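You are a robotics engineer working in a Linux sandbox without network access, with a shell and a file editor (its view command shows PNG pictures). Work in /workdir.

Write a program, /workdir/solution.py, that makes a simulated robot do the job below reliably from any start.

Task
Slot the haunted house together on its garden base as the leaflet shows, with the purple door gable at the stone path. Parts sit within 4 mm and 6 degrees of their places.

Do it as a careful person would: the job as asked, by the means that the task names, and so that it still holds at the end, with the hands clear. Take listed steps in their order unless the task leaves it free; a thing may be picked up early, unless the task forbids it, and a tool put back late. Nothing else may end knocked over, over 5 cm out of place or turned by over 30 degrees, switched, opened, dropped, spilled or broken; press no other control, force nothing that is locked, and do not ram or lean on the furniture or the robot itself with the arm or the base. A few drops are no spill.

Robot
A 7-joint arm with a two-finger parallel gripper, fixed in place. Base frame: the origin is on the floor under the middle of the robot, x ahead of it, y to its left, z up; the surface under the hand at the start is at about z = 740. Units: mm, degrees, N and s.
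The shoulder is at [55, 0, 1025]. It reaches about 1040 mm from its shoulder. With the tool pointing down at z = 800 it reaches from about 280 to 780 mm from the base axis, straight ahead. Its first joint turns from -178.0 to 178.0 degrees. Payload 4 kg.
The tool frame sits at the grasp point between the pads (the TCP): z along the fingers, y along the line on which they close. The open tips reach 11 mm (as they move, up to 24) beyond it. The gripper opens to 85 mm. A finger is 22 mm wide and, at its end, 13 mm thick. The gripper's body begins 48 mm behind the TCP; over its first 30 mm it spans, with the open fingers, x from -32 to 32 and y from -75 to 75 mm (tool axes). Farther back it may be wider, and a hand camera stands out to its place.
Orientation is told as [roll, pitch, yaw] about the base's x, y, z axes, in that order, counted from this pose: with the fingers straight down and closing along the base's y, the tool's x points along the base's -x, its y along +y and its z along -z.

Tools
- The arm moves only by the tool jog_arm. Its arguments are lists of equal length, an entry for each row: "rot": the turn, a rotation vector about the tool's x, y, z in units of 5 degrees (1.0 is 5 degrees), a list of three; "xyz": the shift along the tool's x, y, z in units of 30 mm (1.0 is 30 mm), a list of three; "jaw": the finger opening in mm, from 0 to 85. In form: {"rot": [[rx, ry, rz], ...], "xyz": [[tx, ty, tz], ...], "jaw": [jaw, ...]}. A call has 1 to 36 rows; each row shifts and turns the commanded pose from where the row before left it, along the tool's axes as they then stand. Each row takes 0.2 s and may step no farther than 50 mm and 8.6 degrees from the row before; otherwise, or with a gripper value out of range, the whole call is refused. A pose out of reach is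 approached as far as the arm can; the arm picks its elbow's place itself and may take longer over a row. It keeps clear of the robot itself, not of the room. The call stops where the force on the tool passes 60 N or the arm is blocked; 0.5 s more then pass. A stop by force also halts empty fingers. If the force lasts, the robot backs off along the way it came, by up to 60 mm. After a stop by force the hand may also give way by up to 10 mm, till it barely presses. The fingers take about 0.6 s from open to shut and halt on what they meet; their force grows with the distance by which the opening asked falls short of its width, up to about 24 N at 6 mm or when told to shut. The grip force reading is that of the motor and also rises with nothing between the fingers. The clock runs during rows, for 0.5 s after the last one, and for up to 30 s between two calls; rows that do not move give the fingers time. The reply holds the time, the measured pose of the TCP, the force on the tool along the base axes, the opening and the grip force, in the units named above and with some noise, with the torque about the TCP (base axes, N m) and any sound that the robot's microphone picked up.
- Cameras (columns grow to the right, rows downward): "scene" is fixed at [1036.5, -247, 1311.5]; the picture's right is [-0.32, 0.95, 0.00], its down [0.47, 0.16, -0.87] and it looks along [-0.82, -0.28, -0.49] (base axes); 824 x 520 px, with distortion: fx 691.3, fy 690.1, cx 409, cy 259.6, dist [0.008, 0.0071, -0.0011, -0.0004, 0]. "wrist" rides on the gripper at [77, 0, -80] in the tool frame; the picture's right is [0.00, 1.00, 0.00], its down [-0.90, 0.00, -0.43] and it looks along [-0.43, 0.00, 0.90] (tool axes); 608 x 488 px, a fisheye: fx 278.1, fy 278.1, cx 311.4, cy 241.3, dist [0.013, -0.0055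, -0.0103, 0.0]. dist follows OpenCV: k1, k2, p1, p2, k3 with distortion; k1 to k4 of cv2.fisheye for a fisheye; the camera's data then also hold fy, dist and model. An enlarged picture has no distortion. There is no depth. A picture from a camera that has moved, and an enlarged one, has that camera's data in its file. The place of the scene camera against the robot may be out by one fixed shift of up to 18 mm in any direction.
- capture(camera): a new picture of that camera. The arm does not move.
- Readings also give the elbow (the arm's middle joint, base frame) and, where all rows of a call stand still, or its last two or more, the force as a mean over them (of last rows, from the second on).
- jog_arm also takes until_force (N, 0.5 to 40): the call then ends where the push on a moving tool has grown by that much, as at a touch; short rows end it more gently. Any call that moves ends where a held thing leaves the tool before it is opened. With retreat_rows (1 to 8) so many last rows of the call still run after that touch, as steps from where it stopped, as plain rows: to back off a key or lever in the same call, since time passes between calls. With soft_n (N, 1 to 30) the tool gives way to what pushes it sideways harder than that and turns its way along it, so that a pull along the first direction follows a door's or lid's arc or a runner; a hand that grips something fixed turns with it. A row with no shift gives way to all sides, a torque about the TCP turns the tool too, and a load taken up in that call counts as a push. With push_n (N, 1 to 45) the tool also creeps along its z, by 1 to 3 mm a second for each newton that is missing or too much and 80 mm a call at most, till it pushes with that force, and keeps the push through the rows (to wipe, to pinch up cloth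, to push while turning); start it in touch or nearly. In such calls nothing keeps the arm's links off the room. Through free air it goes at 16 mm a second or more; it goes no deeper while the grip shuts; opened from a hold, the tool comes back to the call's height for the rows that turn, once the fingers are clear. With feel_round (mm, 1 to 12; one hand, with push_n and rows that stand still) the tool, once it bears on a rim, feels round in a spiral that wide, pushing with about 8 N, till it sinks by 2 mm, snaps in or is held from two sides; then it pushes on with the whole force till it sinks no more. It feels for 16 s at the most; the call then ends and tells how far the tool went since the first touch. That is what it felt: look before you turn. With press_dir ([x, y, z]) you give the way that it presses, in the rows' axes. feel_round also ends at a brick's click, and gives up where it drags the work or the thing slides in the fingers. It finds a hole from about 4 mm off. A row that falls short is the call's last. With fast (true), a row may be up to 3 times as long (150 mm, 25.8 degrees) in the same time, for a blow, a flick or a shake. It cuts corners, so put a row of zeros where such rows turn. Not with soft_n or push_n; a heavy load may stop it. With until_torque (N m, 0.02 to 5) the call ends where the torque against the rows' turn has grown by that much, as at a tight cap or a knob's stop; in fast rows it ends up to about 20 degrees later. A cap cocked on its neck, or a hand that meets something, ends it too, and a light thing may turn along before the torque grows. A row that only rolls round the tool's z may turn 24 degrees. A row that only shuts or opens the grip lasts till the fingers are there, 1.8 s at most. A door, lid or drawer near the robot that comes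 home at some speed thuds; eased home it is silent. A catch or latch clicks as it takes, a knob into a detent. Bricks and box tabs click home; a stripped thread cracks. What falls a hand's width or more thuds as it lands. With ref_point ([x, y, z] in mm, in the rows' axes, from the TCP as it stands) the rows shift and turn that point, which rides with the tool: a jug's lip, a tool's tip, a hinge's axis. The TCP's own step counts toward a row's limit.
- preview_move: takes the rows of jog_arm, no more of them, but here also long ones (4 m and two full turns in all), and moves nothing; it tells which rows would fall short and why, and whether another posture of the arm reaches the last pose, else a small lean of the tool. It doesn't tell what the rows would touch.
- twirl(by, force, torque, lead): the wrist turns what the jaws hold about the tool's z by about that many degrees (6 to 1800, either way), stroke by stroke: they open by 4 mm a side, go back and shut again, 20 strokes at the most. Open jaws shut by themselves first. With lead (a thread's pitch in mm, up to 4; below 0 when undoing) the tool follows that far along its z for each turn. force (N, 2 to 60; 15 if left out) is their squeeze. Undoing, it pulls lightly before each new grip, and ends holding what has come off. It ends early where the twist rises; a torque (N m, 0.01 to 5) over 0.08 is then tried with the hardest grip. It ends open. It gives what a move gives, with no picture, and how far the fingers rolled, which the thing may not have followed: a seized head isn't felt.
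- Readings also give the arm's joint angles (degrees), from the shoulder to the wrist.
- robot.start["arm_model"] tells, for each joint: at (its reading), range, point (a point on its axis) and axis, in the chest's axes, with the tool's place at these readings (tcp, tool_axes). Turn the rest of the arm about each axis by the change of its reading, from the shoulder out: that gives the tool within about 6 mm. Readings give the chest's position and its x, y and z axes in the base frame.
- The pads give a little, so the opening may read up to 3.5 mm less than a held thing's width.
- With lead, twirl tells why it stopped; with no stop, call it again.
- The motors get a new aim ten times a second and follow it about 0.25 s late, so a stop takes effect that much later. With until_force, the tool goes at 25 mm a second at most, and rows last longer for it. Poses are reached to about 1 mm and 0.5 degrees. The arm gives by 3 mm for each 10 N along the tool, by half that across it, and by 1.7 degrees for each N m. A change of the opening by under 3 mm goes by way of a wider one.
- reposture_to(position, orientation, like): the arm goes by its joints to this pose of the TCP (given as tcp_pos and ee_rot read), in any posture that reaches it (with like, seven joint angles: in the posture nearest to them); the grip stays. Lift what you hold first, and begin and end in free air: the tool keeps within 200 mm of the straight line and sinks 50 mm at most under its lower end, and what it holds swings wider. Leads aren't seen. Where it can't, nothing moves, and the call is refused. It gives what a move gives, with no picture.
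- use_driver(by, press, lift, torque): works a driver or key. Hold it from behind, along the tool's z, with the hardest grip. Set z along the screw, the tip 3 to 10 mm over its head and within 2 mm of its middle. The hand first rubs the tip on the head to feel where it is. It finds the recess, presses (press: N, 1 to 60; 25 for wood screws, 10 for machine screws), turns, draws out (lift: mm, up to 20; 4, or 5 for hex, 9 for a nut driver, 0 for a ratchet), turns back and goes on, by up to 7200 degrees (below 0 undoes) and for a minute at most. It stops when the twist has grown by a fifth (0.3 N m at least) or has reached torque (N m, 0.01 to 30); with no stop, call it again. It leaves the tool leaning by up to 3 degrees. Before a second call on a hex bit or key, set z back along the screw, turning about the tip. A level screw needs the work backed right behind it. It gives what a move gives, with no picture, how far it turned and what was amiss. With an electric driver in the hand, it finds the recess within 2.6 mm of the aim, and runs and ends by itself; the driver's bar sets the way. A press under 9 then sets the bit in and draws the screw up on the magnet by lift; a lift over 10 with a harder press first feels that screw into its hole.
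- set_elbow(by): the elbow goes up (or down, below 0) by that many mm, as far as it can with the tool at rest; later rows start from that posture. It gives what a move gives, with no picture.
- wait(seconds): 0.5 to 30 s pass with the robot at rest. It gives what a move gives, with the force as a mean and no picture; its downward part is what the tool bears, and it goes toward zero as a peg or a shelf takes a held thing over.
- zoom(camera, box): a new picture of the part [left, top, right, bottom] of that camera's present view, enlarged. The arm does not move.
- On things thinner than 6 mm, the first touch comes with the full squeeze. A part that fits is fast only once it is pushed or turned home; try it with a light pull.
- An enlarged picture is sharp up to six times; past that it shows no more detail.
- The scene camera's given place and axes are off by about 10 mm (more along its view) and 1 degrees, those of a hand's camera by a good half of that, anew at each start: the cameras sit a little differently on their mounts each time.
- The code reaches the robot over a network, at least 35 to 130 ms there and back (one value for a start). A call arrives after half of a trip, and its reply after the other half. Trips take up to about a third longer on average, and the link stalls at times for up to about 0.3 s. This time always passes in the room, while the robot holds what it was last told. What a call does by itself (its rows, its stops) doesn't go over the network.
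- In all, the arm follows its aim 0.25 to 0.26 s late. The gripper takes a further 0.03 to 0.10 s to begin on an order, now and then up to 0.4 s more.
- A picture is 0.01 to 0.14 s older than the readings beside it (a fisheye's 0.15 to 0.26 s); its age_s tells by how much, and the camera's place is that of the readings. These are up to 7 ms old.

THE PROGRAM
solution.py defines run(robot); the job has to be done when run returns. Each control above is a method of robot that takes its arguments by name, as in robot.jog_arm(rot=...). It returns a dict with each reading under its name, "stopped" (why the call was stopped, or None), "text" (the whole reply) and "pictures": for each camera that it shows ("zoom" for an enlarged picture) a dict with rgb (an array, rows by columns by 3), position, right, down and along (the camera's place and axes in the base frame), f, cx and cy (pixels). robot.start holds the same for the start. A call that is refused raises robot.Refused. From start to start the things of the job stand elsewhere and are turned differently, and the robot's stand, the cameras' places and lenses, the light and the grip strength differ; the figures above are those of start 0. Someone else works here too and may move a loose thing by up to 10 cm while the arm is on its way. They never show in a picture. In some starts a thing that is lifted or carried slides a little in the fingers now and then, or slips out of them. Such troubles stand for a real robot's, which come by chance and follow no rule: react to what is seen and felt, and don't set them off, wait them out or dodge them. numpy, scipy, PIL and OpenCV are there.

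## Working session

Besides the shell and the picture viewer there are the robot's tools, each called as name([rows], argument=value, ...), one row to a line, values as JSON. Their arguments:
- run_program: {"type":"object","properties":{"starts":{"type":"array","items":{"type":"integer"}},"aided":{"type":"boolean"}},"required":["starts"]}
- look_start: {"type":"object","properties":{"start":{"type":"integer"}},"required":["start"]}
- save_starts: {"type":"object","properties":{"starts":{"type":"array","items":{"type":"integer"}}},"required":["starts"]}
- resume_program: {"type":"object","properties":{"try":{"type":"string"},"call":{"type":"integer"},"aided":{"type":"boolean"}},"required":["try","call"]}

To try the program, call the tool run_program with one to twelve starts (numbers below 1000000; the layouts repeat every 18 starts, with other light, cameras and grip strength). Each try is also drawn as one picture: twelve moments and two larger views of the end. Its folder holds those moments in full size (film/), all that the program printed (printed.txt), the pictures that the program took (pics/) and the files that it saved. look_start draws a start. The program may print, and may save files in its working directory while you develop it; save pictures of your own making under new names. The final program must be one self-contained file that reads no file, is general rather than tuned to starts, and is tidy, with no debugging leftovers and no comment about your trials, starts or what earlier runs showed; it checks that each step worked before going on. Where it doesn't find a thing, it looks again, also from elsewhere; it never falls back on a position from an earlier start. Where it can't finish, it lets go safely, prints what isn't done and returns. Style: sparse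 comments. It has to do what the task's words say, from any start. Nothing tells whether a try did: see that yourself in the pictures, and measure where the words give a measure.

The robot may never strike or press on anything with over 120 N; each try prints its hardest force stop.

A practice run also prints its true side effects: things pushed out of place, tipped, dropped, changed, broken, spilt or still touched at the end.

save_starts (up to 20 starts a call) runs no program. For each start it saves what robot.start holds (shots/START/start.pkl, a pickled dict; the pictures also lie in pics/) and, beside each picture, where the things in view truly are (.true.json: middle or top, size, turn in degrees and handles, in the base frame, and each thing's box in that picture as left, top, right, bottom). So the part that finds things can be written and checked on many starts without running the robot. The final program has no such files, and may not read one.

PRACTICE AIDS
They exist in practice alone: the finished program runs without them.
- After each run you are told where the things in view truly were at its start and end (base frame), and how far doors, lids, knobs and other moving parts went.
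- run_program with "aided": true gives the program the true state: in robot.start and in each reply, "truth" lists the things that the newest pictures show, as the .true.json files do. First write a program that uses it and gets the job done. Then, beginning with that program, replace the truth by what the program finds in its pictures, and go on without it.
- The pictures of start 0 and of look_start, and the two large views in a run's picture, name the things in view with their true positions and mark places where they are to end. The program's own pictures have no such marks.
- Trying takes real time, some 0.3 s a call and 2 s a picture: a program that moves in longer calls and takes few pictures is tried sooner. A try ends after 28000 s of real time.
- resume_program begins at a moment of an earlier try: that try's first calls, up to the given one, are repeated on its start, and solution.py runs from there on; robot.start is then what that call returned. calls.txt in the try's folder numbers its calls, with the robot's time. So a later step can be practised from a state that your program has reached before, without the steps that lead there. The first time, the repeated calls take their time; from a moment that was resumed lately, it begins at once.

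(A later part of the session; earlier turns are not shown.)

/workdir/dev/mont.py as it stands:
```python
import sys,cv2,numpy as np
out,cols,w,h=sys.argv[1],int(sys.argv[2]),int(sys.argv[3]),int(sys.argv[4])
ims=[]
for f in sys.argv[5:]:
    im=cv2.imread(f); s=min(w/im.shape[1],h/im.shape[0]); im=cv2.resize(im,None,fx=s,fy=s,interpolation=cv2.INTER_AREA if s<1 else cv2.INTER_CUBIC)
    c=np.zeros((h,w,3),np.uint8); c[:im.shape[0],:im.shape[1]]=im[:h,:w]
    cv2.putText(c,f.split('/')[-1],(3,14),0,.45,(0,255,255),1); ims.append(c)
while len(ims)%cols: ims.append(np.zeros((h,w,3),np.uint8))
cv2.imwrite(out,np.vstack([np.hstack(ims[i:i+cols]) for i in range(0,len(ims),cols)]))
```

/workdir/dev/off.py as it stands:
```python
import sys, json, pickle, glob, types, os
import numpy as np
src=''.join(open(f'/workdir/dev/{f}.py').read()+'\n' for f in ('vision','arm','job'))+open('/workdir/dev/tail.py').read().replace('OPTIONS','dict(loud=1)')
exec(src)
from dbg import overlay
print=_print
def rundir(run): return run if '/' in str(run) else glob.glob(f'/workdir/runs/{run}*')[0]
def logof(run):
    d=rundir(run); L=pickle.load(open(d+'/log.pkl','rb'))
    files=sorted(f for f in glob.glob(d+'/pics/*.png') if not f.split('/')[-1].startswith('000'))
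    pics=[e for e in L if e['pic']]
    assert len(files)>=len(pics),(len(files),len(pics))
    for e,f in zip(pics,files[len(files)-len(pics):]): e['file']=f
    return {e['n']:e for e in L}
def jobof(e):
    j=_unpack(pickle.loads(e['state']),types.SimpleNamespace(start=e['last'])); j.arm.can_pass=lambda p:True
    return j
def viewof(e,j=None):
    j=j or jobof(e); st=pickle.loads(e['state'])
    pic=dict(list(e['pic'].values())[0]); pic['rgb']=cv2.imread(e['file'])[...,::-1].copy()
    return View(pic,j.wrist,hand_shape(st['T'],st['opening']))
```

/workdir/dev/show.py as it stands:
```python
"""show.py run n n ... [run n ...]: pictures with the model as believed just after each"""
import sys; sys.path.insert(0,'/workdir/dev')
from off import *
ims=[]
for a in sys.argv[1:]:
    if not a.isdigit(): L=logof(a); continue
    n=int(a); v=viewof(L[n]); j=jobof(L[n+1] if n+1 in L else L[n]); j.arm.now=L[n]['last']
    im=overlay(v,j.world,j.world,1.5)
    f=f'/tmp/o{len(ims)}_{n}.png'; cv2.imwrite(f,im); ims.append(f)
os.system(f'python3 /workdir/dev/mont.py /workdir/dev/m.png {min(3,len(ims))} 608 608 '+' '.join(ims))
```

```bash
cd /workdir; cut -c1-190 runs/015_start10/dbg.txt; echo; cut -c1-190 runs/015_start12/dbg.txt | head -50
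```

```text
[15 21s] calib 0.95 [ 188.   -660.5   755.65   -0.     -0.    -90.66] [2.13 0.44 0.88 0.26 0.39 0.34] [-0.48 -0.73  0.  ] [ 0.08 -0.01  0.05]
[15 21s] find rack 0.44 0.77 [  15.7 -546.1  755.6   -0.    -0.  -176.9]
[15 21s] find rack 0.42 0.72 [ 410.5 -551.1  755.6    0.     0.   151. ]
[15 21s] find roof 0.60 0.81 [ 209.7 -437.8  739.6    0.     0.    11.7]
[15 21s] plan window gable cost 5 stage 1>0 on base edges False 4 tilt 0 0 cam 0.0 stretch 637 673 twist -83 -17
[18 44s]   relocate rack 0.90 [ 0.35 -0.23  0.    0.    0.   -0.  ]
[21 50s]   at grip False [-0.16  0.01 -0.15  0.1  -0.   -0.2 ] [1.1, -0.3, -0.5]
[22 51s]   grip 4.0 32.2 [-0.2, 0.8, 0.3]
[23 51s]   hold 0.74 [0.74] [ 0.3   0.21 -0.02 -0.18 -0.03 -0.06]
[23 51s]      truth: est-true [-0.2 -0.1 -0.1] tilt est/true 0.1 0 
[25 53s]   hold 0.93 [0.93 0.93 0.93 0.93 0.43 0.4  0.34 0.34 0.31 0.27 0.23 0.21] [0.43 0.07 0.   0.06 0.04 0.02]
[25 53s]      truth: est-true [-0.1 -0.4 -0.5] tilt est/true 0.1 0 
[26 59s]     !! stopped in row 24: the held thing left the tool; the commanded pose is now the measured one
[26 59s]     !! 26 heard: thud
[26 59s] Setback: the arm was stopped in row 24: the held thing left the tool; the commanded pose is now the measured one
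[34 68s] guess window gable [0.1  0.25] [  22.  -625.2  803.8]
[34 68s] guess window gable [0.9 0.9 0.9] [ 145.6 -616.3  757.2]
[38 76s] inspect window gable 0.91 [ 144.9 -615.8  757.9] [[0.0, 0.0, 1.0], [-0.98, 0.19, -0.0]]
[38 76s]      truth: est-true [ 0.2 -0.1  0.6] tilt est/true 90.0 90 
[39 76s]     preview every row is in reach
[39 76s] plan window gable cost 54 stage 4>0 on base edges True 79.4 tilt 45 45 cam 0.7 stretch 590 633 twist 73 -106
[41 83s]   relocate window gable 0.90 [ 0.21 -0.   -0.02  0.    0.05 -0.  ]
[43 89s]   relocate window gable 0.83 [-0.15  0.    0.44 -0.   -0.11  0.  ]
[45 93s]   at grip False [ 0.05  0.73 -1.57 -0.03  0.    0.16] [0.0, -0.6, 0.6]
[46 94s]   grip 76.7 35.6 [-1.4, 0.5, 4.7]
[47 94s]   hold 0.79 [0.79] [ 2.45  0.83  3.16 -0.2  -0.1   0.57]
[47 94s]      truth: est-true [ 0.6 -0.6  0.4] tilt est/true 89.9 90 
[48 96s]     !! stopped in row 4: the held thing left the tool; the commanded pose is now the measured one
[48 96s] Setback: the arm was stopped in row 4: the held thing left the tool; the commanded pose is now the measured one
[56 110s] guess window gable [0.11 0.11 0.28 0.28] [  27.7 -619.6  819.8]
[56 110s] guess window gable [0.93 0.93 0.  ] [ 165.4 -646.1  757.1]
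[60 118s] inspect window gable 0.84 [ 165.  -645.6  757.7] [[-0.0, -0.0, 1.0], [-0.99, 0.12, -0.0]]
[60 118s]      truth: est-true [-0.  -0.3  0.5] tilt est/true 90.2 90 
[61 118s]     preview every row is in reach
[61 118s] plan window gable cost 55 stage 4>0 on base edges True 79.4 tilt 45 45 cam 0.7 stretch 633 638 twist 76 -106
[63 125s]   relocate window gable 0.91 [ 0.16  0.    0.18  0.   -0.02  0.  ]
[65 131s]   relocate window gable 0.86 [ 0.19  0.   -0.07 -0.    0.06 -0.  ]
[71 139s]   at grip False [ 0.45  0.53 -1.65  0.23 -0.    0.03] [-0.2, 0.8, 1.5]
[72 141s]     !! stopped in row 1: the held thing left the tool; the commanded pose is now the measured one
[72 141s] Setback: the grip missed the window gable
[80 154s] guess window gable [0.07 0.07 0.29 0.29] [  24.5 -626.   810.9]
[80 154s] guess window gable [0.94 0.94 0.94] [ 220.1 -661.6  757.4]
[84 164s] inspect window gable 0.92 [ 219.6 -661.   757.9] [[0.0, 0.0, 1.0], [-0.92, 0.4, 0.0]]
[84 164s]      truth: est-true [ 0.2 -0.1 -0.2] tilt est/true 89.8 90 
[85 164s]     preview would fall short: row 11, 12 (row 11: joint 4 at its end (1 is at the shoulder); short by 1.0 mm and 3.0 degrees; another posture of the arm reaches t
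[86 164s]     preview every row is in reach
[86 164s] plan window gable cost 55 stage 4>0 on base edges True 79.4 tilt 45 45 cam -0.7 stretch 568 643 twist -126 72
[88 173s]   relocate window gable 0.87 [-0.75  0.   -0.35  0.    0.01  0.  ]
[90 179s]   relocate window gable 0.68 [ 0.13 -0.    0.42 -0.   -0.09 -0.  ]
[95 186s]   at grip False [ 0.04 -0.41 -0.96  0.02 -0.    0.21] [0.2, 0.4, -0.5]
[96 188s]   grip 78.4 36.2 [-0.3, 0.5, 2.8]
[97 188s]   hold 0.71 [0.71] [-1.55  0.27  1.49  0.9  -0.06  0.79]
[97 188s]      truth: est-true [-0.  -0.1 -0. ] tilt est/true 89.9 90 
[99 190s]   hold 0.74 [0.74 0.3  0.11 0.13 0.14 0.14 0.23 0.74 0.14 0.29 0.27 0.11 0.08 0.  ] [-0.09  0.33  0.59 -0.02  0.09 -0.01]
[99 190s]      truth: est-true [-0.7 -0.8 -0.1] tilt est/true 89.8 90 
[100 196s]     !! stopped in row 18: the held thing left the tool; the commanded pose is now the measured one
[100 196s]     !! 100 heard: thud
[100 196s] Setback: the arm was stopped in row 18: the held thing left the tool; the commanded pose is now the measured one
[108 208s] guess window gable [0.12 0.12 0.16 0.13] [  22.9 -623.9  807.3]
[108 208s] guess window gable [0.86 0.86 0.86] [ 281.5 -702.4  755.9]
[112 219s] inspect window gable 0.86 [ 280.9 -701.8  755.9] [[0.26, -0.01, 0.97], [0.19, 0.98, -0.04]]
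[112 219s]      truth: est-true [ 0.5 -0.2 -0.2] tilt est/true 92.4 92 
[112 219s] Setback: there is no room for the hand at the window gable
[112 219s] Setback: there is no room for the hand at the window gable
[112 219s] Setback: there is no room for the hand at the window gable
[112 219s] Setback: there is no room for the hand at the window gable
[112 219s] Setback: there is no room for the hand at the window gable
[114 224s] Not in place: window gable, door gable, side, side, roof, ghost, tree

[15 21s] calib 0.94 [ 313.06 -561.91  754.98   -0.     -0.   -177.57] [ 1.41 -2.3   0.13  0.31  0.57 -0.69] [-0.91  0.36 -0.77] [ 0.11 -0.03  0.03]
[15 21s] find rack 0.46 0.79 [ 122.6 -501.5  755.     0.     0.   174.8]
[15 21s] find rack 0.45 0.89 [ 538.1 -497.8  755.    -0.    -0.  -160.4]
[15 21s] find roof 0.65 0.75 [ 286.  -397.4  739.    -0.    -0.  -169.5]
[15 21s] plan window gable cost 7 stage 1>0 on base edges False 4 tilt 0 0 cam 0.0 stretch 594 692 twist 79 68
[17 39s]   relocate rack 0.91 [ 0.47 -0.08  0.    0.    0.    0.08]
[21 46s]   at grip False [ 0.3   0.72 -0.55 -0.    0.    0.02] [0.5, 1.2, 0.1]
[22 48s]   grip 3.9 38.0 [-0.7, 0.6, 0.1]
[23 48s]   hold 0.84 [0.84] [-0.01 -0.13 -0.01 -0.02 -0.16  0.04]
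[23 48s]      truth: est-true [-0.2 -0.3 -0. ] tilt est/true 0.2 0 
[25 50s]   hold 0.91 [0.86 0.89 0.91 0.91 0.44 0.4  0.36 0.37 0.31 0.27 0.24 0.22] [ 0.16 -0.04 -0.24  0.07  0.02  0.01]
[25 50s]      truth: est-true [ 0.5 -0.5 -1.1] tilt est/true 0.1 0 
[26 54s]     !! stopped in row 11: the held thing left the tool; the commanded pose is now the measured one
[26 54s]     !! 26 heard: thud
[26 54s] Setback: the arm was stopped in row 11: the held thing left the tool; the commanded pose is now the measured one
[34 65s] guess window gable [0.12 0.13] [ 115.5 -573.7  815.9]
[34 65s] guess window gable [0.08 0.09 0.11] [ 314.  -728.9  741.3]
[34 65s] guess window gable [0.09 0.08 0.29 0.1  0.2  0.09] [ 315.4 -724.6  860.7]
[40 90s] guess window gable [0.13 0.15] [ 117.  -577.6  815. ]
[40 90s] guess window gable [0.11 0.11 0.13] [ 356.3 -730.5  759.7]
[40 90s] guess window gable [0.37 0.32 0.   0.15 0.12 0.  ] [ 313.4 -727.4  863.4]
[46 124s] guess window gable [0.15 0.09] [ 345.3 -620.1  811.3]
[46 124s] guess window gable [0.14 0.09 0.18] [ 346.4 -753.   761. ]
[46 124s] guess window gable [0.35 0.17 0.17 0.22 0.32 0.15] [ 314.8 -727.9  861.9]
[46 124s] Setback: the window gable was not found again
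[53 163s] guess window gable [0.12 0.14] [ 118.  -575.9  819.2]
[53 163s] guess window gable [0.16 0.07 0.17] [ 171.1 -556.9  737.8]
[53 163s] guess window gable [0.11 0.29 0.25 0.09 0.1  0.09] [ 315.3 -725.9  862.3]
[59 193s] guess window gable [0.13 0.13] [ 118.2 -578.7  812.4]
[59 193s] guess window gable [0.09 0.14 0.09] [ 361.2 -732.1  748.3]
[59 193s] guess window gable [0.38 0.15 0.18 0.22 0.17 0.3 ] [ 285.1 -748.1  809.9]
[65 232s] guess window gable [0.16 0.12] [ 341.8 -621.   809.2]
[65 232s] guess window gable [0.13 0.12 0.16] [ 345.  -758.2  756.4]
[65 232s] guess window gable [0.18 0.13 0.25 0.11 0.12 0.22] [ 318.8 -732.1  784. ]
[65 232s] Setback: the window gable was not found again
[72 271s] guess window gable [0.13 0.14] [ 118.9 -574.1  819.7]
[72 271s] guess window gable [0.1 0.1 0.2] [ 169.9 -556.5  737.8]
[72 271s] guess window gable [0.09 0.09 0.31 0.09 0.1  0.09] [ 314.2 -727.6  861.7]
[78 294s] guess window gable [0.13 0.14] [ 116.7 -578.4  813.6]
[78 294s] guess window gable [0.12 0.12 0.14] [ 326.3 -747.7  753.2]
[78 294s] guess window gable [0.14 0.   0.32 0.2  0.16 0.09] [ 291.3 -753.   803.4]
[84 335s] guess window gable [0.16 0.11] [ 344.7 -620.3  810.1]
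[84 335s] guess window gable [0.12 0.11 0.16] [ 347.6 -754.2  756.3]
[84 335s] guess window gable [0.14 0.19 0.1  0.1  0.33 0.19] [ 314.3 -727.8  862.2]
[84 335s] Setback: the window gable was not found again
[91 374s] guess window gable [0.07 0.17] [ 118.2 -575.2  816.8]
[91 374s] guess window gable [0.1  0.1  0.19] [ 171.3 -556.4  735.4]
[91 374s] guess window gable [0.09 0.08 0.3  0.1  0.1  0.07] [ 316.1 -723.6  860.5]
[97 396s] guess window gable [0.13 0.16] [ 118.  -580.6  812.7]
[97 396s] guess window gable [0.09 0.11 0.14] [ 340.  -748.4  755.1]
```

View /workdir/runs/015_start10/film.png

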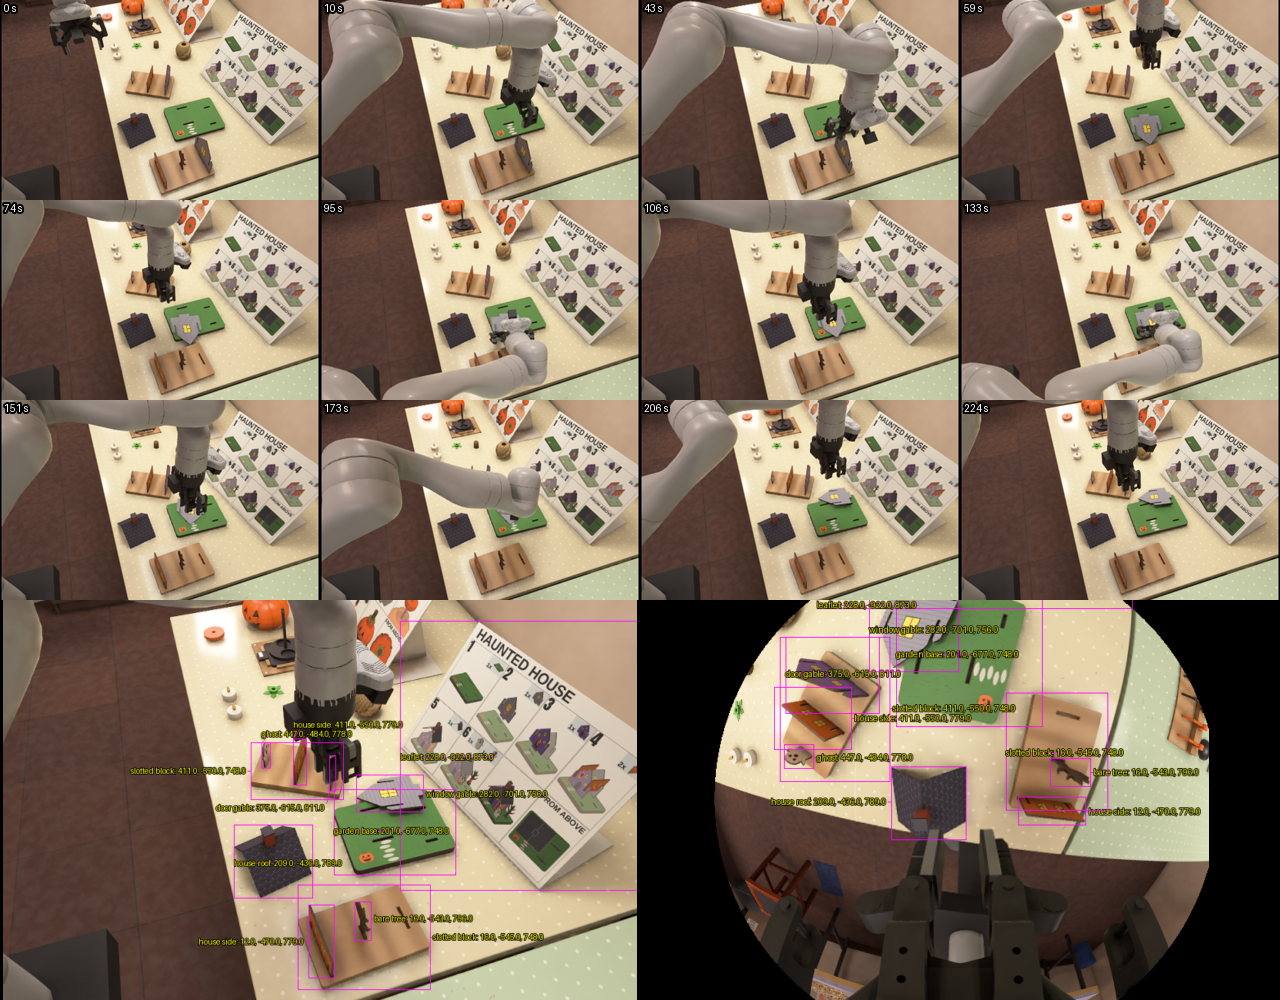

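View /workdir/runs/015_start12/film.png

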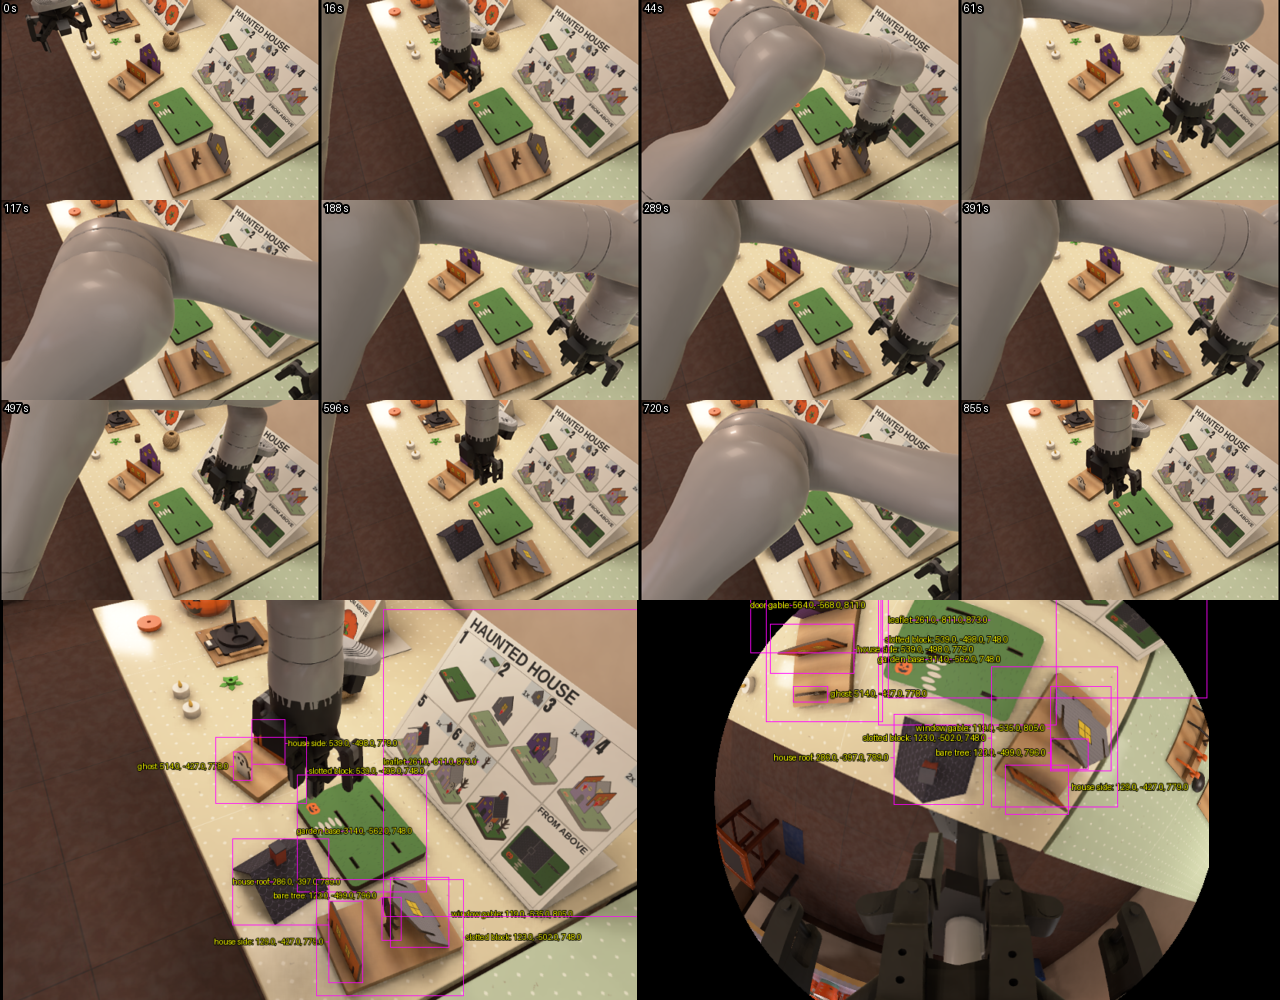

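```bash
cd /workdir; cut -c1-170 runs/015_start2/dbg.txt | grep -v "relocate" | sed -n 5,125p
```

```text
[15 20s] plan window gable cost 8 stage 1>0 on base edges False 4 tilt 0 0 cam 0.0 stretch 676 566 twist -86 76
[21 48s]   at grip False [ 0.59 -0.29 -0.94  0.1   0.    0.26] [0.1, 0.0, -0.4]
[22 49s]   grip 4.0 20.4 [-0.3, -0.2, 0.3]
[23 49s]   hold 0.72 [0.72] [-0.11  0.25 -0.04  0.03 -0.1  -0.13]
[23 49s]      truth: est-true [-0.2 -0.6 -0.1] tilt est/true 0.2 0 
[25 51s]   hold 0.93 [0.93 0.93 0.93 0.93 0.93 0.43 0.39 0.39 0.35 0.29 0.22 0.19] [ 0.33  0.08 -1.08 -0.04  0.01  0.1 ]
[25 51s]      truth: est-true [ 0.3 -0.4 -1.5] tilt est/true 0.1 0 
[27 61s]     !! 27 heard: thud
[29 62s]     !! stopped in row 1: the held thing left the tool; the commanded pose is now the measured one
[29 62s] Setback: the arm was stopped in row 1: the held thing left the tool; the commanded pose is now the measured one
[37 73s] guess window gable [0.12 0.09] [ 245.3 -513.1  808.2]
[37 73s] guess window gable [0.92 0.92 0.  ] [ 250.7 -589.1  756.4]
[41 82s] inspect window gable 0.85 [ 250.  -588.3  757.2] [[-0.0, 0.0, 1.0], [0.1, -1.0, 0.0]]
[41 82s]      truth: est-true [-0.4 -0.2 -0.3] tilt est/true 89.8 90 
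[42 82s]     preview every row is in reach
[42 82s] plan window gable cost 123 stage 4>3 on base edges True 79.4 tilt 0 0 cam 0.0 stretch 646 608 twist -12 39
[50 100s]   at grip False [-0.09  0.02 -1.5   0.   -0.    0.01] [-0.3, 0.5, -1.2]
[51 101s]   grip 79.3 24.0 [-0.7, 0.4, 2.5]
[52 101s]   hold 0.67 [0.67] [-0.31  0.08  0.3  -0.05 -0.1   0.31]
[52 101s]      truth: est-true [-0.  -0.4 -0.3] tilt est/true 89.9 90 
[54 103s]   hold 0.75 [0.75 0.54 0.54 0.56 0.45 0.74 0.75 0.75 0.75 0.34 0.08 0.09 0.15 0.09] [ 0.23 -0.14  0.12 -0.03  0.06  0.07]
[54 103s]      truth: est-true [ 0.1 -0.1  0.4] tilt est/true 89.8 90 
[59 116s]   hold 0.84 [ 0.84  0.51  0.51  0.51  0.35  0.36  0.74  0.84  0.66  0.24  0.09  0.14  0.13 -0.09] [-0.2   0.16  0.29  0.13 -0.18 -0.  ]
[59 116s]      truth: est-true [0.3 0.1 0. ] tilt est/true 90.1 90 
[60 119s]   entry [-0.12 -1.21  4.66] [ 0.1  -0.3   0.04]
[61 121s]   down True [ 1.42 -0.85 -0.14] [-0.3, -0.1, 1.1]
[63 121s]   hold 0.82 [0.82 0.39 0.31 0.35 0.29 0.36 0.81 0.82 0.82 0.25 0.16 0.15 0.09 0.08] [ 0.05  0.05 -0.01 -0.01 -0.04 -0.09]
[63 121s]      truth: est-true [ 0.3 -0.5 -0.1] tilt est/true 90.1 90 
[63 121s]   seated True [ 1.46 -0.63 -0.09]
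[73 137s] guess window gable [0.09 0.09 0.   0.  ] [ 244.3 -511.5  810.3]
[73 137s] guess window gable [0.88 0.88 0.43] [ 309.  -529.4  756.7]
[77 147s] inspect window gable 0.88 [ 308.4 -529.1  757.2] [[0.0, 0.0, 1.0], [0.91, -0.42, -0.0]]
[77 147s]      truth: est-true [ 0.4 -0.2 -0.3] tilt est/true 90.0 90 
[78 147s]     preview every row is in reach
[78 147s] plan window gable cost 106 stage 4>0 on base edges True 79.4 tilt 30 60 cam -0.5 stretch 728 287 twist 39 -14
[86 164s]   at grip False [-0.9   0.53 -2.42  0.23 -0.   -0.06] [0.2, 0.3, -0.7]
[87 166s] Setback: the grip missed the window gable
[90 173s] Setback: the arm was at the limit of its reach
[92 175s] Setback: the arm was at the limit of its reach
[99 184s] guess window gable [0.06 0.07 0.   0.  ] [ 242.2 -520.9  810.4]
[99 184s] guess window gable [0.87 0.87 0.42] [ 269.7 -520.   757.5]
[103 195s] inspect window gable 0.91 [ 269.1 -519.7  757.1] [[0.0, -0.0, 1.0], [0.97, -0.24, -0.0]]
[103 195s]      truth: est-true [-0.2 -0.3 -0.3] tilt est/true 90.1 90 
[104 195s]     preview every row is in reach
[104 195s] plan window gable cost 63 stage 4>0 on base edges True 79.4 tilt 35 55 cam -0.6 stretch 696 297 twist 53 -14
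[114 216s]   at grip False [ 0.41 -0.55 -1.63 -0.01 -0.    0.19] [0.5, 0.2, 0.1]
[115 218s]   grip 77.8 21.4 [0.6, -1.2, 4.1]
[116 218s]   hold 0.67 [0.67] [-1.36 -0.56  0.31 -1.53  0.51  0.56]
[116 218s]      truth: est-true [-0.4  0.1  0.3] tilt est/true 89.6 90 
[117 220s]     !! stopped in row 5: the held thing left the tool; the commanded pose is now the measured one
[117 220s] Setback: the arm was stopped in row 5: the held thing left the tool; the commanded pose is now the measured one
[125 233s] guess window gable [0.06 0.06 0.23 0.24] [  65.4 -658.6  803. ]
[125 233s] guess window gable [0.82 0.82 0.82] [ 264.5 -494.5  753.8]
[129 243s] inspect window gable 0.87 [ 263.7 -494.4  753.9] [[-0.02, 0.18, 0.98], [0.96, -0.29, 0.07]]
[129 243s]      truth: est-true [ 0.  -0.5 -0.8] tilt est/true 85.8 86 
[130 243s]     preview every row is in reach
[130 243s] plan window gable cost 54 stage 4>0 on base edges True 79.4 tilt 37 50 cam -0.6 stretch 656 311 twist 48 -14
[139 262s]   at grip False [-0.13 -0.45 -2.02 -0.05 -0.02 -0.1 ] [0.0, 0.5, 0.6]
[140 263s]   grip 79.2 23.7 [-0.6, 0.1, 2.1]
[141 263s]   hold 0.80 [0.8] [-0.93  0.28  0.58 -0.14 -0.19  0.1 ]
[141 263s]      truth: est-true [ 0.  -0.4 -0.5] tilt est/true 86.0 86 
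[143 265s]   hold 0.77 [0.77 0.26 0.16 0.07 0.1  0.12 0.21 0.77 0.23 0.41 0.17 0.19 0.06 0.03] [-0.03  0.05  0.06 -0.01  0.09 -0.05]
[143 265s]      truth: est-true [-0.7 -0.5 -0.2] tilt est/true 85.9 86 
[144 269s]     !! stopped in row 7: the held thing left the tool; the commanded pose is now the measured one
[144 269s] Setback: the arm was stopped in row 7: the held thing left the tool; the commanded pose is now the measured one
[152 280s] guess window gable [0.07 0.07 0.2  0.2 ] [  69.9 -663.5  808.3]
[152 280s] guess window gable [0.84 0.84 0.84] [ 269.6 -493.9  753.6]
[156 290s] inspect window gable 0.91 [ 269.  -493.8  754.1] [[-0.02, 0.18, 0.98], [0.96, -0.27, 0.07]]
[156 290s]      truth: est-true [-0.2 -0.3 -0.5] tilt est/true 86.2 86 
[157 290s]     preview every row is in reach
[157 290s] plan window gable cost 62 stage 4>0 on base edges True 79.4 tilt 32 55 cam -0.5 stretch 637 297 twist 49 -14
[167 311s]   at grip False [ 0.33 -0.61 -3.26  0.11  0.01  0.05] [0.0, -0.4, -0.1]
[168 312s]   grip 79.2 24.2 [-0.6, 0.3, 0.2]
[169 312s]   hold 0.77 [0.77] [-2.87  0.09  1.93 -0.19  0.04 -0.42]
[169 312s]      truth: est-true [-0.2 -0.5 -0.2] tilt est/true 86.2 86 
[171 314s]   hold 0.82 [0.82 0.19 0.15 0.08 0.1  0.15 0.21 0.82 0.21 0.09 0.21 0.24 0.12 0.06] [ 0.29  0.06 -0.06 -0.09  0.04 -0.14]
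[171 314s]      truth: est-true [-0.  -0.1 -0.7] tilt est/true 86.2 86 
[175 324s] find base 0.32 0.79 [ 263.4 -587.4  755.     0.     0.     6.4]
[180 332s]   hold 0.78 [0.78 0.   0.09 0.05 0.05 0.12 0.15 0.78 0.21 0.13 0.2  0.21 0.08 0.04] [ 0.73 -0.5   0.11  0.09  0.27  0.06]
[180 332s]      truth: est-true [-0.1 -0.3  0.7] tilt est/true 0.3 0 
[183 337s]   entry [ 0.37  0.05 14.56] [-0.19 -0.23  0.21]
[184 340s]   down True [-0.65  0.94  0.96] [0.4, -0.9, 1.7]
[186 340s]   hold 0.78 [0.78 0.01 0.1  0.08 0.06 0.08 0.16 0.78 0.22 0.08 0.23 0.2  0.06 0.05] [-0.62  0.72 -0.19 -0.08  0.74  0.01]
[186 340s]      truth: est-true [-0.5 -0.7  0.5] tilt est/true 0.5 1 
[186 340s]   seated True [-0.55  0.15  0.59]
[192 352s]   check 0.88 [-0.04  0.04  0.06  0.01 -0.04 -0.37]
[192 352s] plan door gable cost 7 stage 1>0 on base edges False 4 tilt 0 0 cam 0.0 stretch 678 648 twist 37 -100
[197 361s]   at grip False [-0.01 -0.23 -0.64 -0.2   0.   -0.15] [0.0, -0.5, 0.3]
[198 363s]   grip 3.6 20.0 [-0.1, -0.9, 0.0]
[199 363s]   hold 0.93 [0.93] [-0.85  0.04 -0.05  0.13 -0.2  -0.03]
[199 363s]      truth: est-true [-0.6  0.2 -0.2] tilt est/true 0.2 0 
[201 364s]   hold 0.88 [0.56 0.88 0.74 0.88 0.88 0.88 0.87 0.87 0.87 0.46 0.44 0.43] [ -0.11   0.04 -14.    -0.11   0.04  -0.02]
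[201 364s]      truth: est-true [-0.4  0.5 -0.6] tilt est/true 0.2 0 
[201 364s] Setback: the door gable slid in the fingers
[206 371s]   check 0.92 [-0.08 -0.15  0.15 -0.   -0.   -0.39]
[206 371s] plan door gable cost 7 stage 1>0 on base edges False 4 tilt 0 0 cam 0.0 stretch 679 648 twist 38 -100
[213 381s]   at grip False [-0.26  0.7  -0.94 -0.1   0.   -0.2 ] [-0.3, -0.5, -0.7]
[214 382s]   grip 4.0 19.9 [0.2, -0.2, 0.3]
[215 382s]   hold 0.92 [0.92] [-1.   -0.14 -0.04 -0.07 -0.19  0.  ]
[215 382s]      truth: est-true [-0.5 -0.3 -0.2] tilt est/true 0.3 0 
[217 384s]   hold 0.93 [0.93 0.93 0.93 0.93 0.93 0.44 0.41 0.39 0.38 0.34 0.25 0.22] [ 0.25  0.22 -0.64  0.11  0.07 -0.11]
[217 384s]      truth: est-true [ 0.4 -0.3 -0.7] tilt est/true 0.1 0 
[222 399s]   hold 0.93 [0.93 0.93 0.93 0.93 0.93 0.43 0.41 0.37 0.36 0.33 0.27 0.19] [ 0.16 -0.07 -0.06 -0.02  0.04  0.05]
[222 399s]      truth: est-true [ 0.5 -0.5 -0.9] tilt est/true 0.1 0 
[224 402s]   entry [ 0.12  0.28 13.66] [-0.08  0.02 -0.14]
[225 405s]   down True [ 0.95 -0.19 -0.54] [-0.2, -0.4, 0.3]
[227 405s]   hold 0.93 [0.93 0.93 0.93 0.93 0.53 0.51 0.49 0.45 0.42 0.39 0.31 0.22] [-0.19  0.08 -0.43  0.03 -0.25 -0.07]
[227 405s]      truth: est-true [-0.   0.7 -1.1] tilt est/true 0.3 0 
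[227 405s]   seated True [ 1.27 -0.17 -0.97]
[232 412s]   check 0.79 [ 0.18 -0.05  0.08  0.01  0.03 -0.07]
[232 412s] plan side cost 5 stage 1>0 on base edges False 4 tilt 0 0 cam 0.0 stretch 521 600 twist -85 -6
[232 412s] plan side cost 2 stage 1>0 on base edges False 4 tilt 0 0 cam 0.0 stretch 630 600 twist 32 -6
[239 429s]   at grip False [ 0.08  0.04 -0.04 -0.1   0.   -0.24] [0.5, 0.1, 0.2]
[240 430s]   grip 4.0 20.4 [0.4, 0.3, 0.2]
[241 430s]   hold 0.92 [0.92] [ 0.28  0.02  0.01  0.1   0.01 -0.01]
[241 430s]      truth: est-true [-0.5  0.3 -0.3] tilt est/true 0.0 0 
[243 432s]   hold 0.92 [0.92 0.92 0.92 0.91 0.91 0.55 0.49 0.45 0.4  0.36 0.32 0.32] [-0.07  0.03 -0.21 -0.09  0.02 -0.03]
[243 432s]      truth: est-true [-0.4 -0.4 -0.8] tilt est/true 0.0 0 
[248 440s]   hold 0.90 [0.89 0.9  0.9  0.9  0.49 0.46 0.45 0.44 0.43 0.41 0.37 0.15] [ 0.08  0.13 -0.05 -0.04  0.05 -0.1 ]
[248 440s]      truth: est-true [ 0.3 -0.3 -1.6] tilt est/true 0.3 0 
[251 445s]   entry [-0.3   0.1  83.55] [ 0.17 -0.02 -0.18]
```

```bash
cd /workdir; python3 dev/show.py 015_start10 43 47 97 99 015_start12 30 32
```

```text
(no output)
```

View /workdir/dev/m.png

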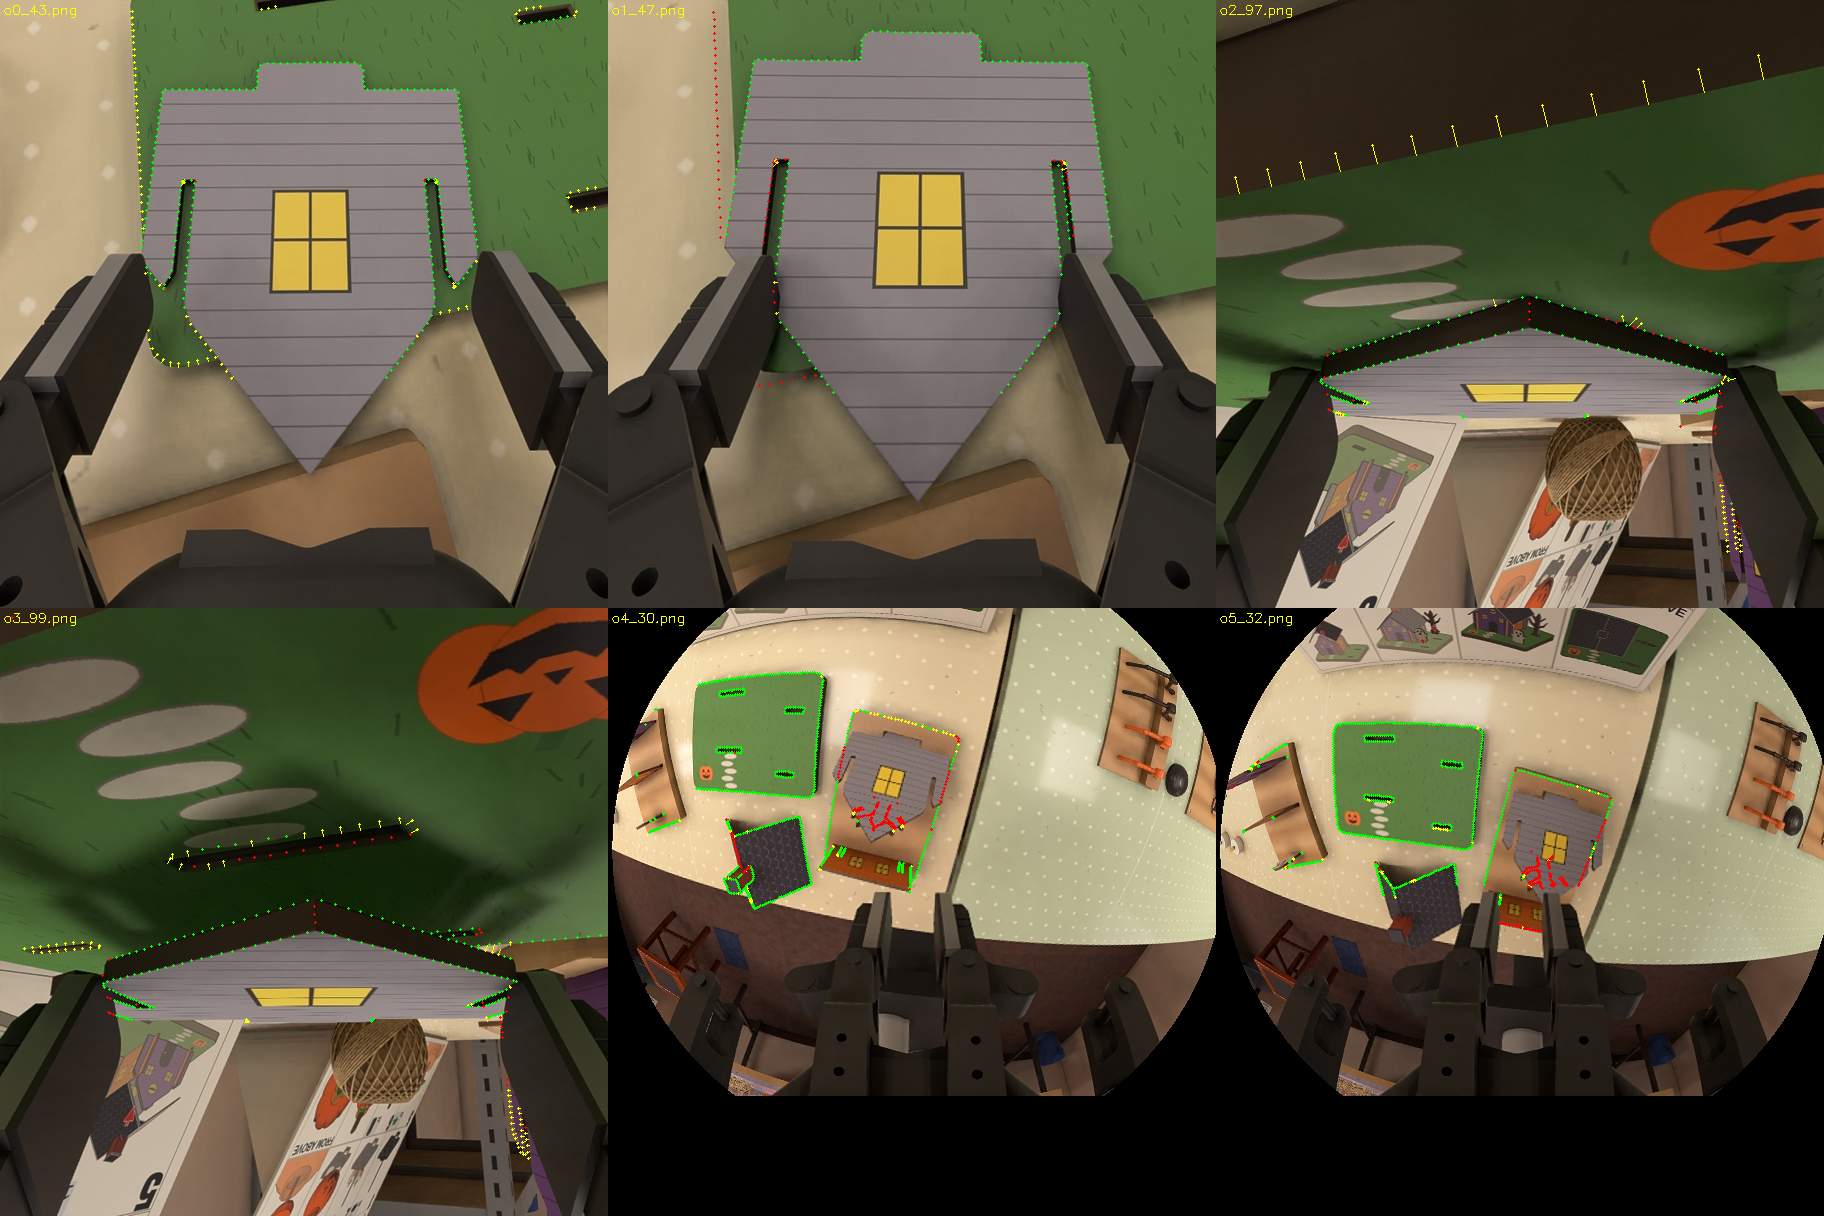

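```bash
cd /workdir; for s in 0 4 15 16 17; do echo == $s; grep -E "plan|down|seated|Setback|!!|<<<|guess|inspect|slide|find base|grip [0-9]{2}" runs/015_start$s/dbg.txt | awk '/down True/ {d=$0; next} /seated True/ {n=split($0,a,/[][]/); split(a[4],b," "); if (b[3]<2.5 && b[3]>-2.5) next} {print}' | cut -c1-150; done
```

```text
== 0
[15 20s] plan window gable cost 7 stage 1>0 on base edges False 4 tilt 0 0 cam 0.0 stretch 648 633 twist 76 57
[30 61s]      truth: est-true [-1.4  0.1 17. ] tilt est/true 0.1 0 <<<<<
[34 66s]      truth: est-true [-1.6 -0.4 16.8] tilt est/true 0.3 0 <<<<<
[34 66s]   seated True [-0.59  0.08 16.52]
[37 68s]      truth: est-true [-1.5 -0.4 17.4] tilt est/true 0.2 0 <<<<<
[49 80s]      truth: est-true [-1.1 -0.2 17.5] tilt est/true 0.4 0 <<<<<
[49 80s]   seated True [-0.51  0.   17.29]
[52 83s]      truth: est-true [-1.4  0.2 11.7] tilt est/true 0.5 1 <<<<<
[60 91s]      truth: est-true [-1.   0.2 17.2] tilt est/true 0.3 0 <<<<<
[60 91s]   seated True [-1.21  0.17 16.99]
[63 94s]      truth: est-true [-1.8 -0.1 16.8] tilt est/true 0.2 0 <<<<<
[75 106s]      truth: est-true [-1.1  0.3 17. ] tilt est/true 0.4 0 <<<<<
[75 106s]   seated True [-0.52  0.05 16.73]
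[78 109s]      truth: est-true [-0.8 -0.4 16.3] tilt est/true 0.2 0 <<<<<
[90 121s]      truth: est-true [-0.9 -0.  15.8] tilt est/true 0.3 0 <<<<<
[90 121s]   seated True [-0.54  0.08 15.58]
[93 124s]      truth: est-true [-0.8  0.3 13.2] tilt est/true 0.4 0 <<<<<
[100 131s]      truth: est-true [-1.5 -0.3 17. ] tilt est/true 0.4 0 <<<<<
[100 131s]   seated True [-1.19 -0.04 16.77]
[103 134s]      truth: est-true [-1.2 -0.5 16.9] tilt est/true 0.3 1 <<<<<
[120 152s] plan door gable cost 63 stage 1>0 on base edges False 4 tilt 32 32 cam 0.5 stretch 719 480 twist 75 52
[145 192s] plan side cost 5 stage 1>0 on base edges False 4 tilt 0 0 cam 0.0 stretch 499 570 twist 72 -32
[145 192s] plan side cost 5 stage 1>0 on base edges False 4 tilt 0 0 cam 0.0 stretch 673 570 twist 73 -32
[171 235s] plan side cost 6 stage 1>0 on base edges False 4 tilt 0 0 cam 0.0 stretch 673 618 twist 73 -39
[194 277s] find base 0.24 0.08 [ 316.1 -556.4  756.6    0.     0.    -5.7]
[196 282s] find base 0.39 0.74 [ 323.1 -486.7  756.6    0.     0.   174.5]
[197 282s]   seated False [109.5  -80.68 174.93]
[215 315s] plan roof cost 5 stage 1>0 on base edges False 20 tilt 0 0 cam 0.0 stretch 448 614 twist 48 55
[223 330s]   grip 19.7 24.1 [0.0, 0.3, 3.3]
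[243 355s] plan ghost cost 12 stage 1>0 on base edges False 4 tilt 0 0 cam 0.0 stretch 602 487 twist -109 -121
[271 404s] plan tree cost 11 stage 1>0 on base edges False 4 tilt 0 0 cam 0.0 stretch 570 554 twist -106 -116
[292 438s]   seated True [ 0.48  0.42 10.57]
== 4
[15 20s] plan window gable cost 120 stage 1>0 on base edges False 4 tilt 0 0 cam 0.0 stretch 728 701 twist 91 81
[15 20s] slide rack [0.5 8.1 0. ] [ -0. -37.  25.   0.   0.  90.]
[24 56s] plan window gable cost 40 stage 1>0 on base edges False 4 tilt 0 0 cam 0.0 stretch 721 701 twist 90 81
[36 72s]      truth: est-true [-0.4  0.2 -2.3] tilt est/true 0.2 0 <<<<<
[41 84s]      truth: est-true [ 0.2  0.6 -2.2] tilt est/true 0.1 0 <<<<<
[53 100s] plan door gable cost 19 stage 1>0 on base edges False 4 tilt 12 12 cam 0.2 stretch 696 619 twist 65 80
[80 138s] plan side cost 5 stage 1>0 on base edges False 4 tilt 0 0 cam 0.0 stretch 566 655 twist 90 -6
[80 138s] plan side cost 3 stage 1>0 on base edges False 4 tilt 0 0 cam 0.0 stretch 648 655 twist 62 -6
[106 182s] plan side cost 5 stage 1>0 on base edges False 4 tilt 0 0 cam 0.0 stretch 566 668 twist 90 -13
[115 196s]      truth: est-true [-1.   0.3 -2.1] tilt est/true 0.8 0 <<<<<
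[133 226s] plan roof cost 8 stage 1>0 on base edges False 20 tilt 0 0 cam 0.0 stretch 484 679 twist 86 81
[141 240s]   grip 19.6 27.4 [0.9, 1.1, 2.6]
[163 267s] plan ghost cost 11 stage 1>0 on base edges False 4 tilt 0 0 cam 0.0 stretch 581 583 twist -121 -92
[175 289s] Setback: the ghost slid in the fingers
[180 296s] plan ghost cost 11 stage 1>0 on base edges False 4 tilt 0 0 cam 0.0 stretch 582 583 twist -121 -92
[208 341s] plan tree cost 9 stage 1>0 on base edges False 4 tilt 0 0 cam 0.0 stretch 641 662 twist -90 -91
== 15
[15 20s] plan window gable cost 371 stage 1>0 on base edges False 4 tilt 28 28 cam 0.5 stretch 653 748 twist 89 83
[15 20s] slide base [-3.7 27.6  0. ] [-0. 15. 25.  0.  0. 90.]
[24 58s] plan window gable cost 53 stage 1>0 on base edges False 4 tilt 8 8 cam 0.1 stretch 646 725 twist 89 83
[52 100s] plan door gable cost 513 stage 1>0 on base edges False 4 tilt 32 32 cam 0.5 stretch 761 646 twist 73 82
[52 100s] slide rack [-16.2  36.6   0. ] [ -0. -37.  25.   0.   0.  90.]
[61 125s] plan door gable cost 69 stage 1>0 on base edges False 4 tilt 32 32 cam 0.5 stretch 722 646 twist 71 82
[92 171s] plan side cost 5 stage 1>0 on base edges False 4 tilt 0 0 cam 0.0 stretch 490 684 twist 88 -4
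[92 171s] plan side cost 4 stage 1>0 on base edges False 4 tilt 0 0 cam 0.0 stretch 689 684 twist 69 -4
[113 208s]      truth: est-true [0.  0.  2.3] tilt est/true 0.4 0 <<<<<
[118 215s] plan side cost 20 stage 1>0 on base edges False 4 tilt 0 0 cam 0.0 stretch 490 696 twist 88 -11
[149 264s] plan roof cost 16 stage 1>0 on base edges False 20 tilt 0 0 cam 0.0 stretch 496 706 twist 49 82
[157 277s]   grip 19.5 29.6 [0.5, -0.2, 2.5]
[177 302s] plan ghost cost 10 stage 1>0 on base edges False 4 tilt 0 0 cam 0.0 stretch 620 614 twist -114 -90
[201 345s]   seated True [-0.44  0.46 10.01]
[215 364s] plan tree cost 9 stage 1>0 on base edges False 4 tilt 0 0 cam 0.0 stretch 566 694 twist -92 -89
== 16
[15 20s] plan window gable cost 484 stage 1>0 on base edges False 4 tilt 32 32 cam 0.5 stretch 713 757 twist 90 81
[15 20s] slide base [-3.9 35.8  0. ] [-0. 10. 24.  9. -9. 90.]
[24 59s] plan window gable cost 78 stage 1>0 on base edges False 4 tilt 24 24 cam 0.4 stretch 707 726 twist 90 82
[54 103s] plan door gable cost 21 stage 1>0 on base edges False 4 tilt 12 12 cam 0.2 stretch 703 656 twist 37 81
[81 142s] plan side cost 13 stage 1>0 on base edges False 4 tilt 0 0 cam 0.0 stretch 545 690 twist -89 -5
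[81 142s] plan side cost 16 stage 1>0 on base edges False 4 tilt 0 0 cam 0.0 stretch 706 690 twist 32 -5
[112 196s] plan side cost 34 stage 1>0 on base edges False 4 tilt 0 0 cam 0.0 stretch 706 703 twist 32 -12
[138 239s] plan roof cost 28 stage 1>0 on base edges False 20 tilt 0 0 cam 0.0 stretch 545 713 twist 81 82
[147 254s]   grip 19.8 32.0 [0.6, -0.8, 2.9]
[164 277s] plan ghost cost 14 stage 1>0 on base edges False 4 tilt 8 8 cam 0.1 stretch 630 620 twist 26 89
[183 311s]   seated True [ 0.01  1.59 12.01]
[191 319s]   seated True [ 0.05  0.89 10.66]
[200 329s]   seated True [ 0.21  0.78 11.21]
[212 346s] plan tree cost 9 stage 1>0 on base edges False 4 tilt 0 0 cam 0.0 stretch 620 699 twist -89 -90
== 17
[15 21s] plan window gable cost 53 stage 1>0 on base edges False 4 tilt 16 16 cam 0.3 stretch 704 717 twist 97 71
[40 74s] plan door gable cost 16 stage 1>0 on base edges False 4 tilt 8 8 cam 0.1 stretch 703 658 twist 42 69
[54 96s]      truth: est-true [ 0.6 -0.1 -2.4] tilt est/true 0.1 0 <<<<<
[58 103s]      truth: est-true [-0.1  0.5 -3.3] tilt est/true 0.3 0 <<<<<
[58 103s]   seated True [-0.16 -0.06 -3.78]
[63 110s] plan side cost 11 stage 1>0 on base edges False 4 tilt 0 0 cam 0.0 stretch 537 689 twist -80 -17
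[63 110s] plan side cost 9 stage 1>0 on base edges False 4 tilt 0 0 cam 0.0 stretch 680 689 twist 37 -17
[90 155s] plan side cost 176 stage 1>0 on base edges False 4 tilt 0 0 cam 0.0 stretch 537 718 twist -80 -24
[90 155s] slide base [-4.1 13.2  0. ] [ 60. -10.  25.   0.   0.   0.]
[99 178s] plan side cost 42 stage 1>0 on base edges False 4 tilt 0 0 cam 0.0 stretch 537 710 twist -80 -26
[131 227s] plan roof cost 24 stage 1>0 on base edges False 20 tilt 0 0 cam 0.0 stretch 506 710 twist -89 67
[136 234s] plan roof cost 23 stage 1>0 on base edges False 20 tilt 0 0 cam 0.0 stretch 471 710 twist -81 67
[145 248s]   grip 19.7 29.1 [0.1, -0.5, 2.3]
[163 276s] plan ghost cost 13 stage 1>0 on base edges False 4 tilt 8 8 cam 0.1 stretch 601 586 twist 32 73
[174 293s] Setback: the ghost slid in the fingers
[191 321s] plan ghost cost 13 stage 1>0 on base edges False 4 tilt 8 8 cam 0.1 stretch 601 586 twist 32 73
[201 339s]     !! stopped in row 14: the held thing left the tool; the commanded pose is now the measured one
[201 339s]     !! 201 heard: thud
[201 339s] Setback: the arm was stopped in row 14: the held thing left the tool; the commanded pose is now the measured one
[209 349s] guess ghost [0.   0.77] [ 456.6 -491.   776.4]
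[213 356s] inspect ghost 0.89 [ 456.4 -490.8  777.8] [[-0.33, -0.94, -0.0], [0.0, -0.0, 1.0]]
[214 356s] plan ghost cost 7 stage 1>0 on base edges False 4 tilt 0 0 cam 0.0 stretch 637 597 twist 32 -107
[246 408s] plan tree cost 9 stage 1>0 on base edges False 4 tilt 0 0 cam 0.0 stretch 609 672 twist -81 -105
[255 422s] Setback: the tree slid in the fingers
[260 429s] plan tree cost 9 stage 1>0 on base edges False 4 tilt 0 0 cam 0.0 stretch 609 672 twist -81 -105
```

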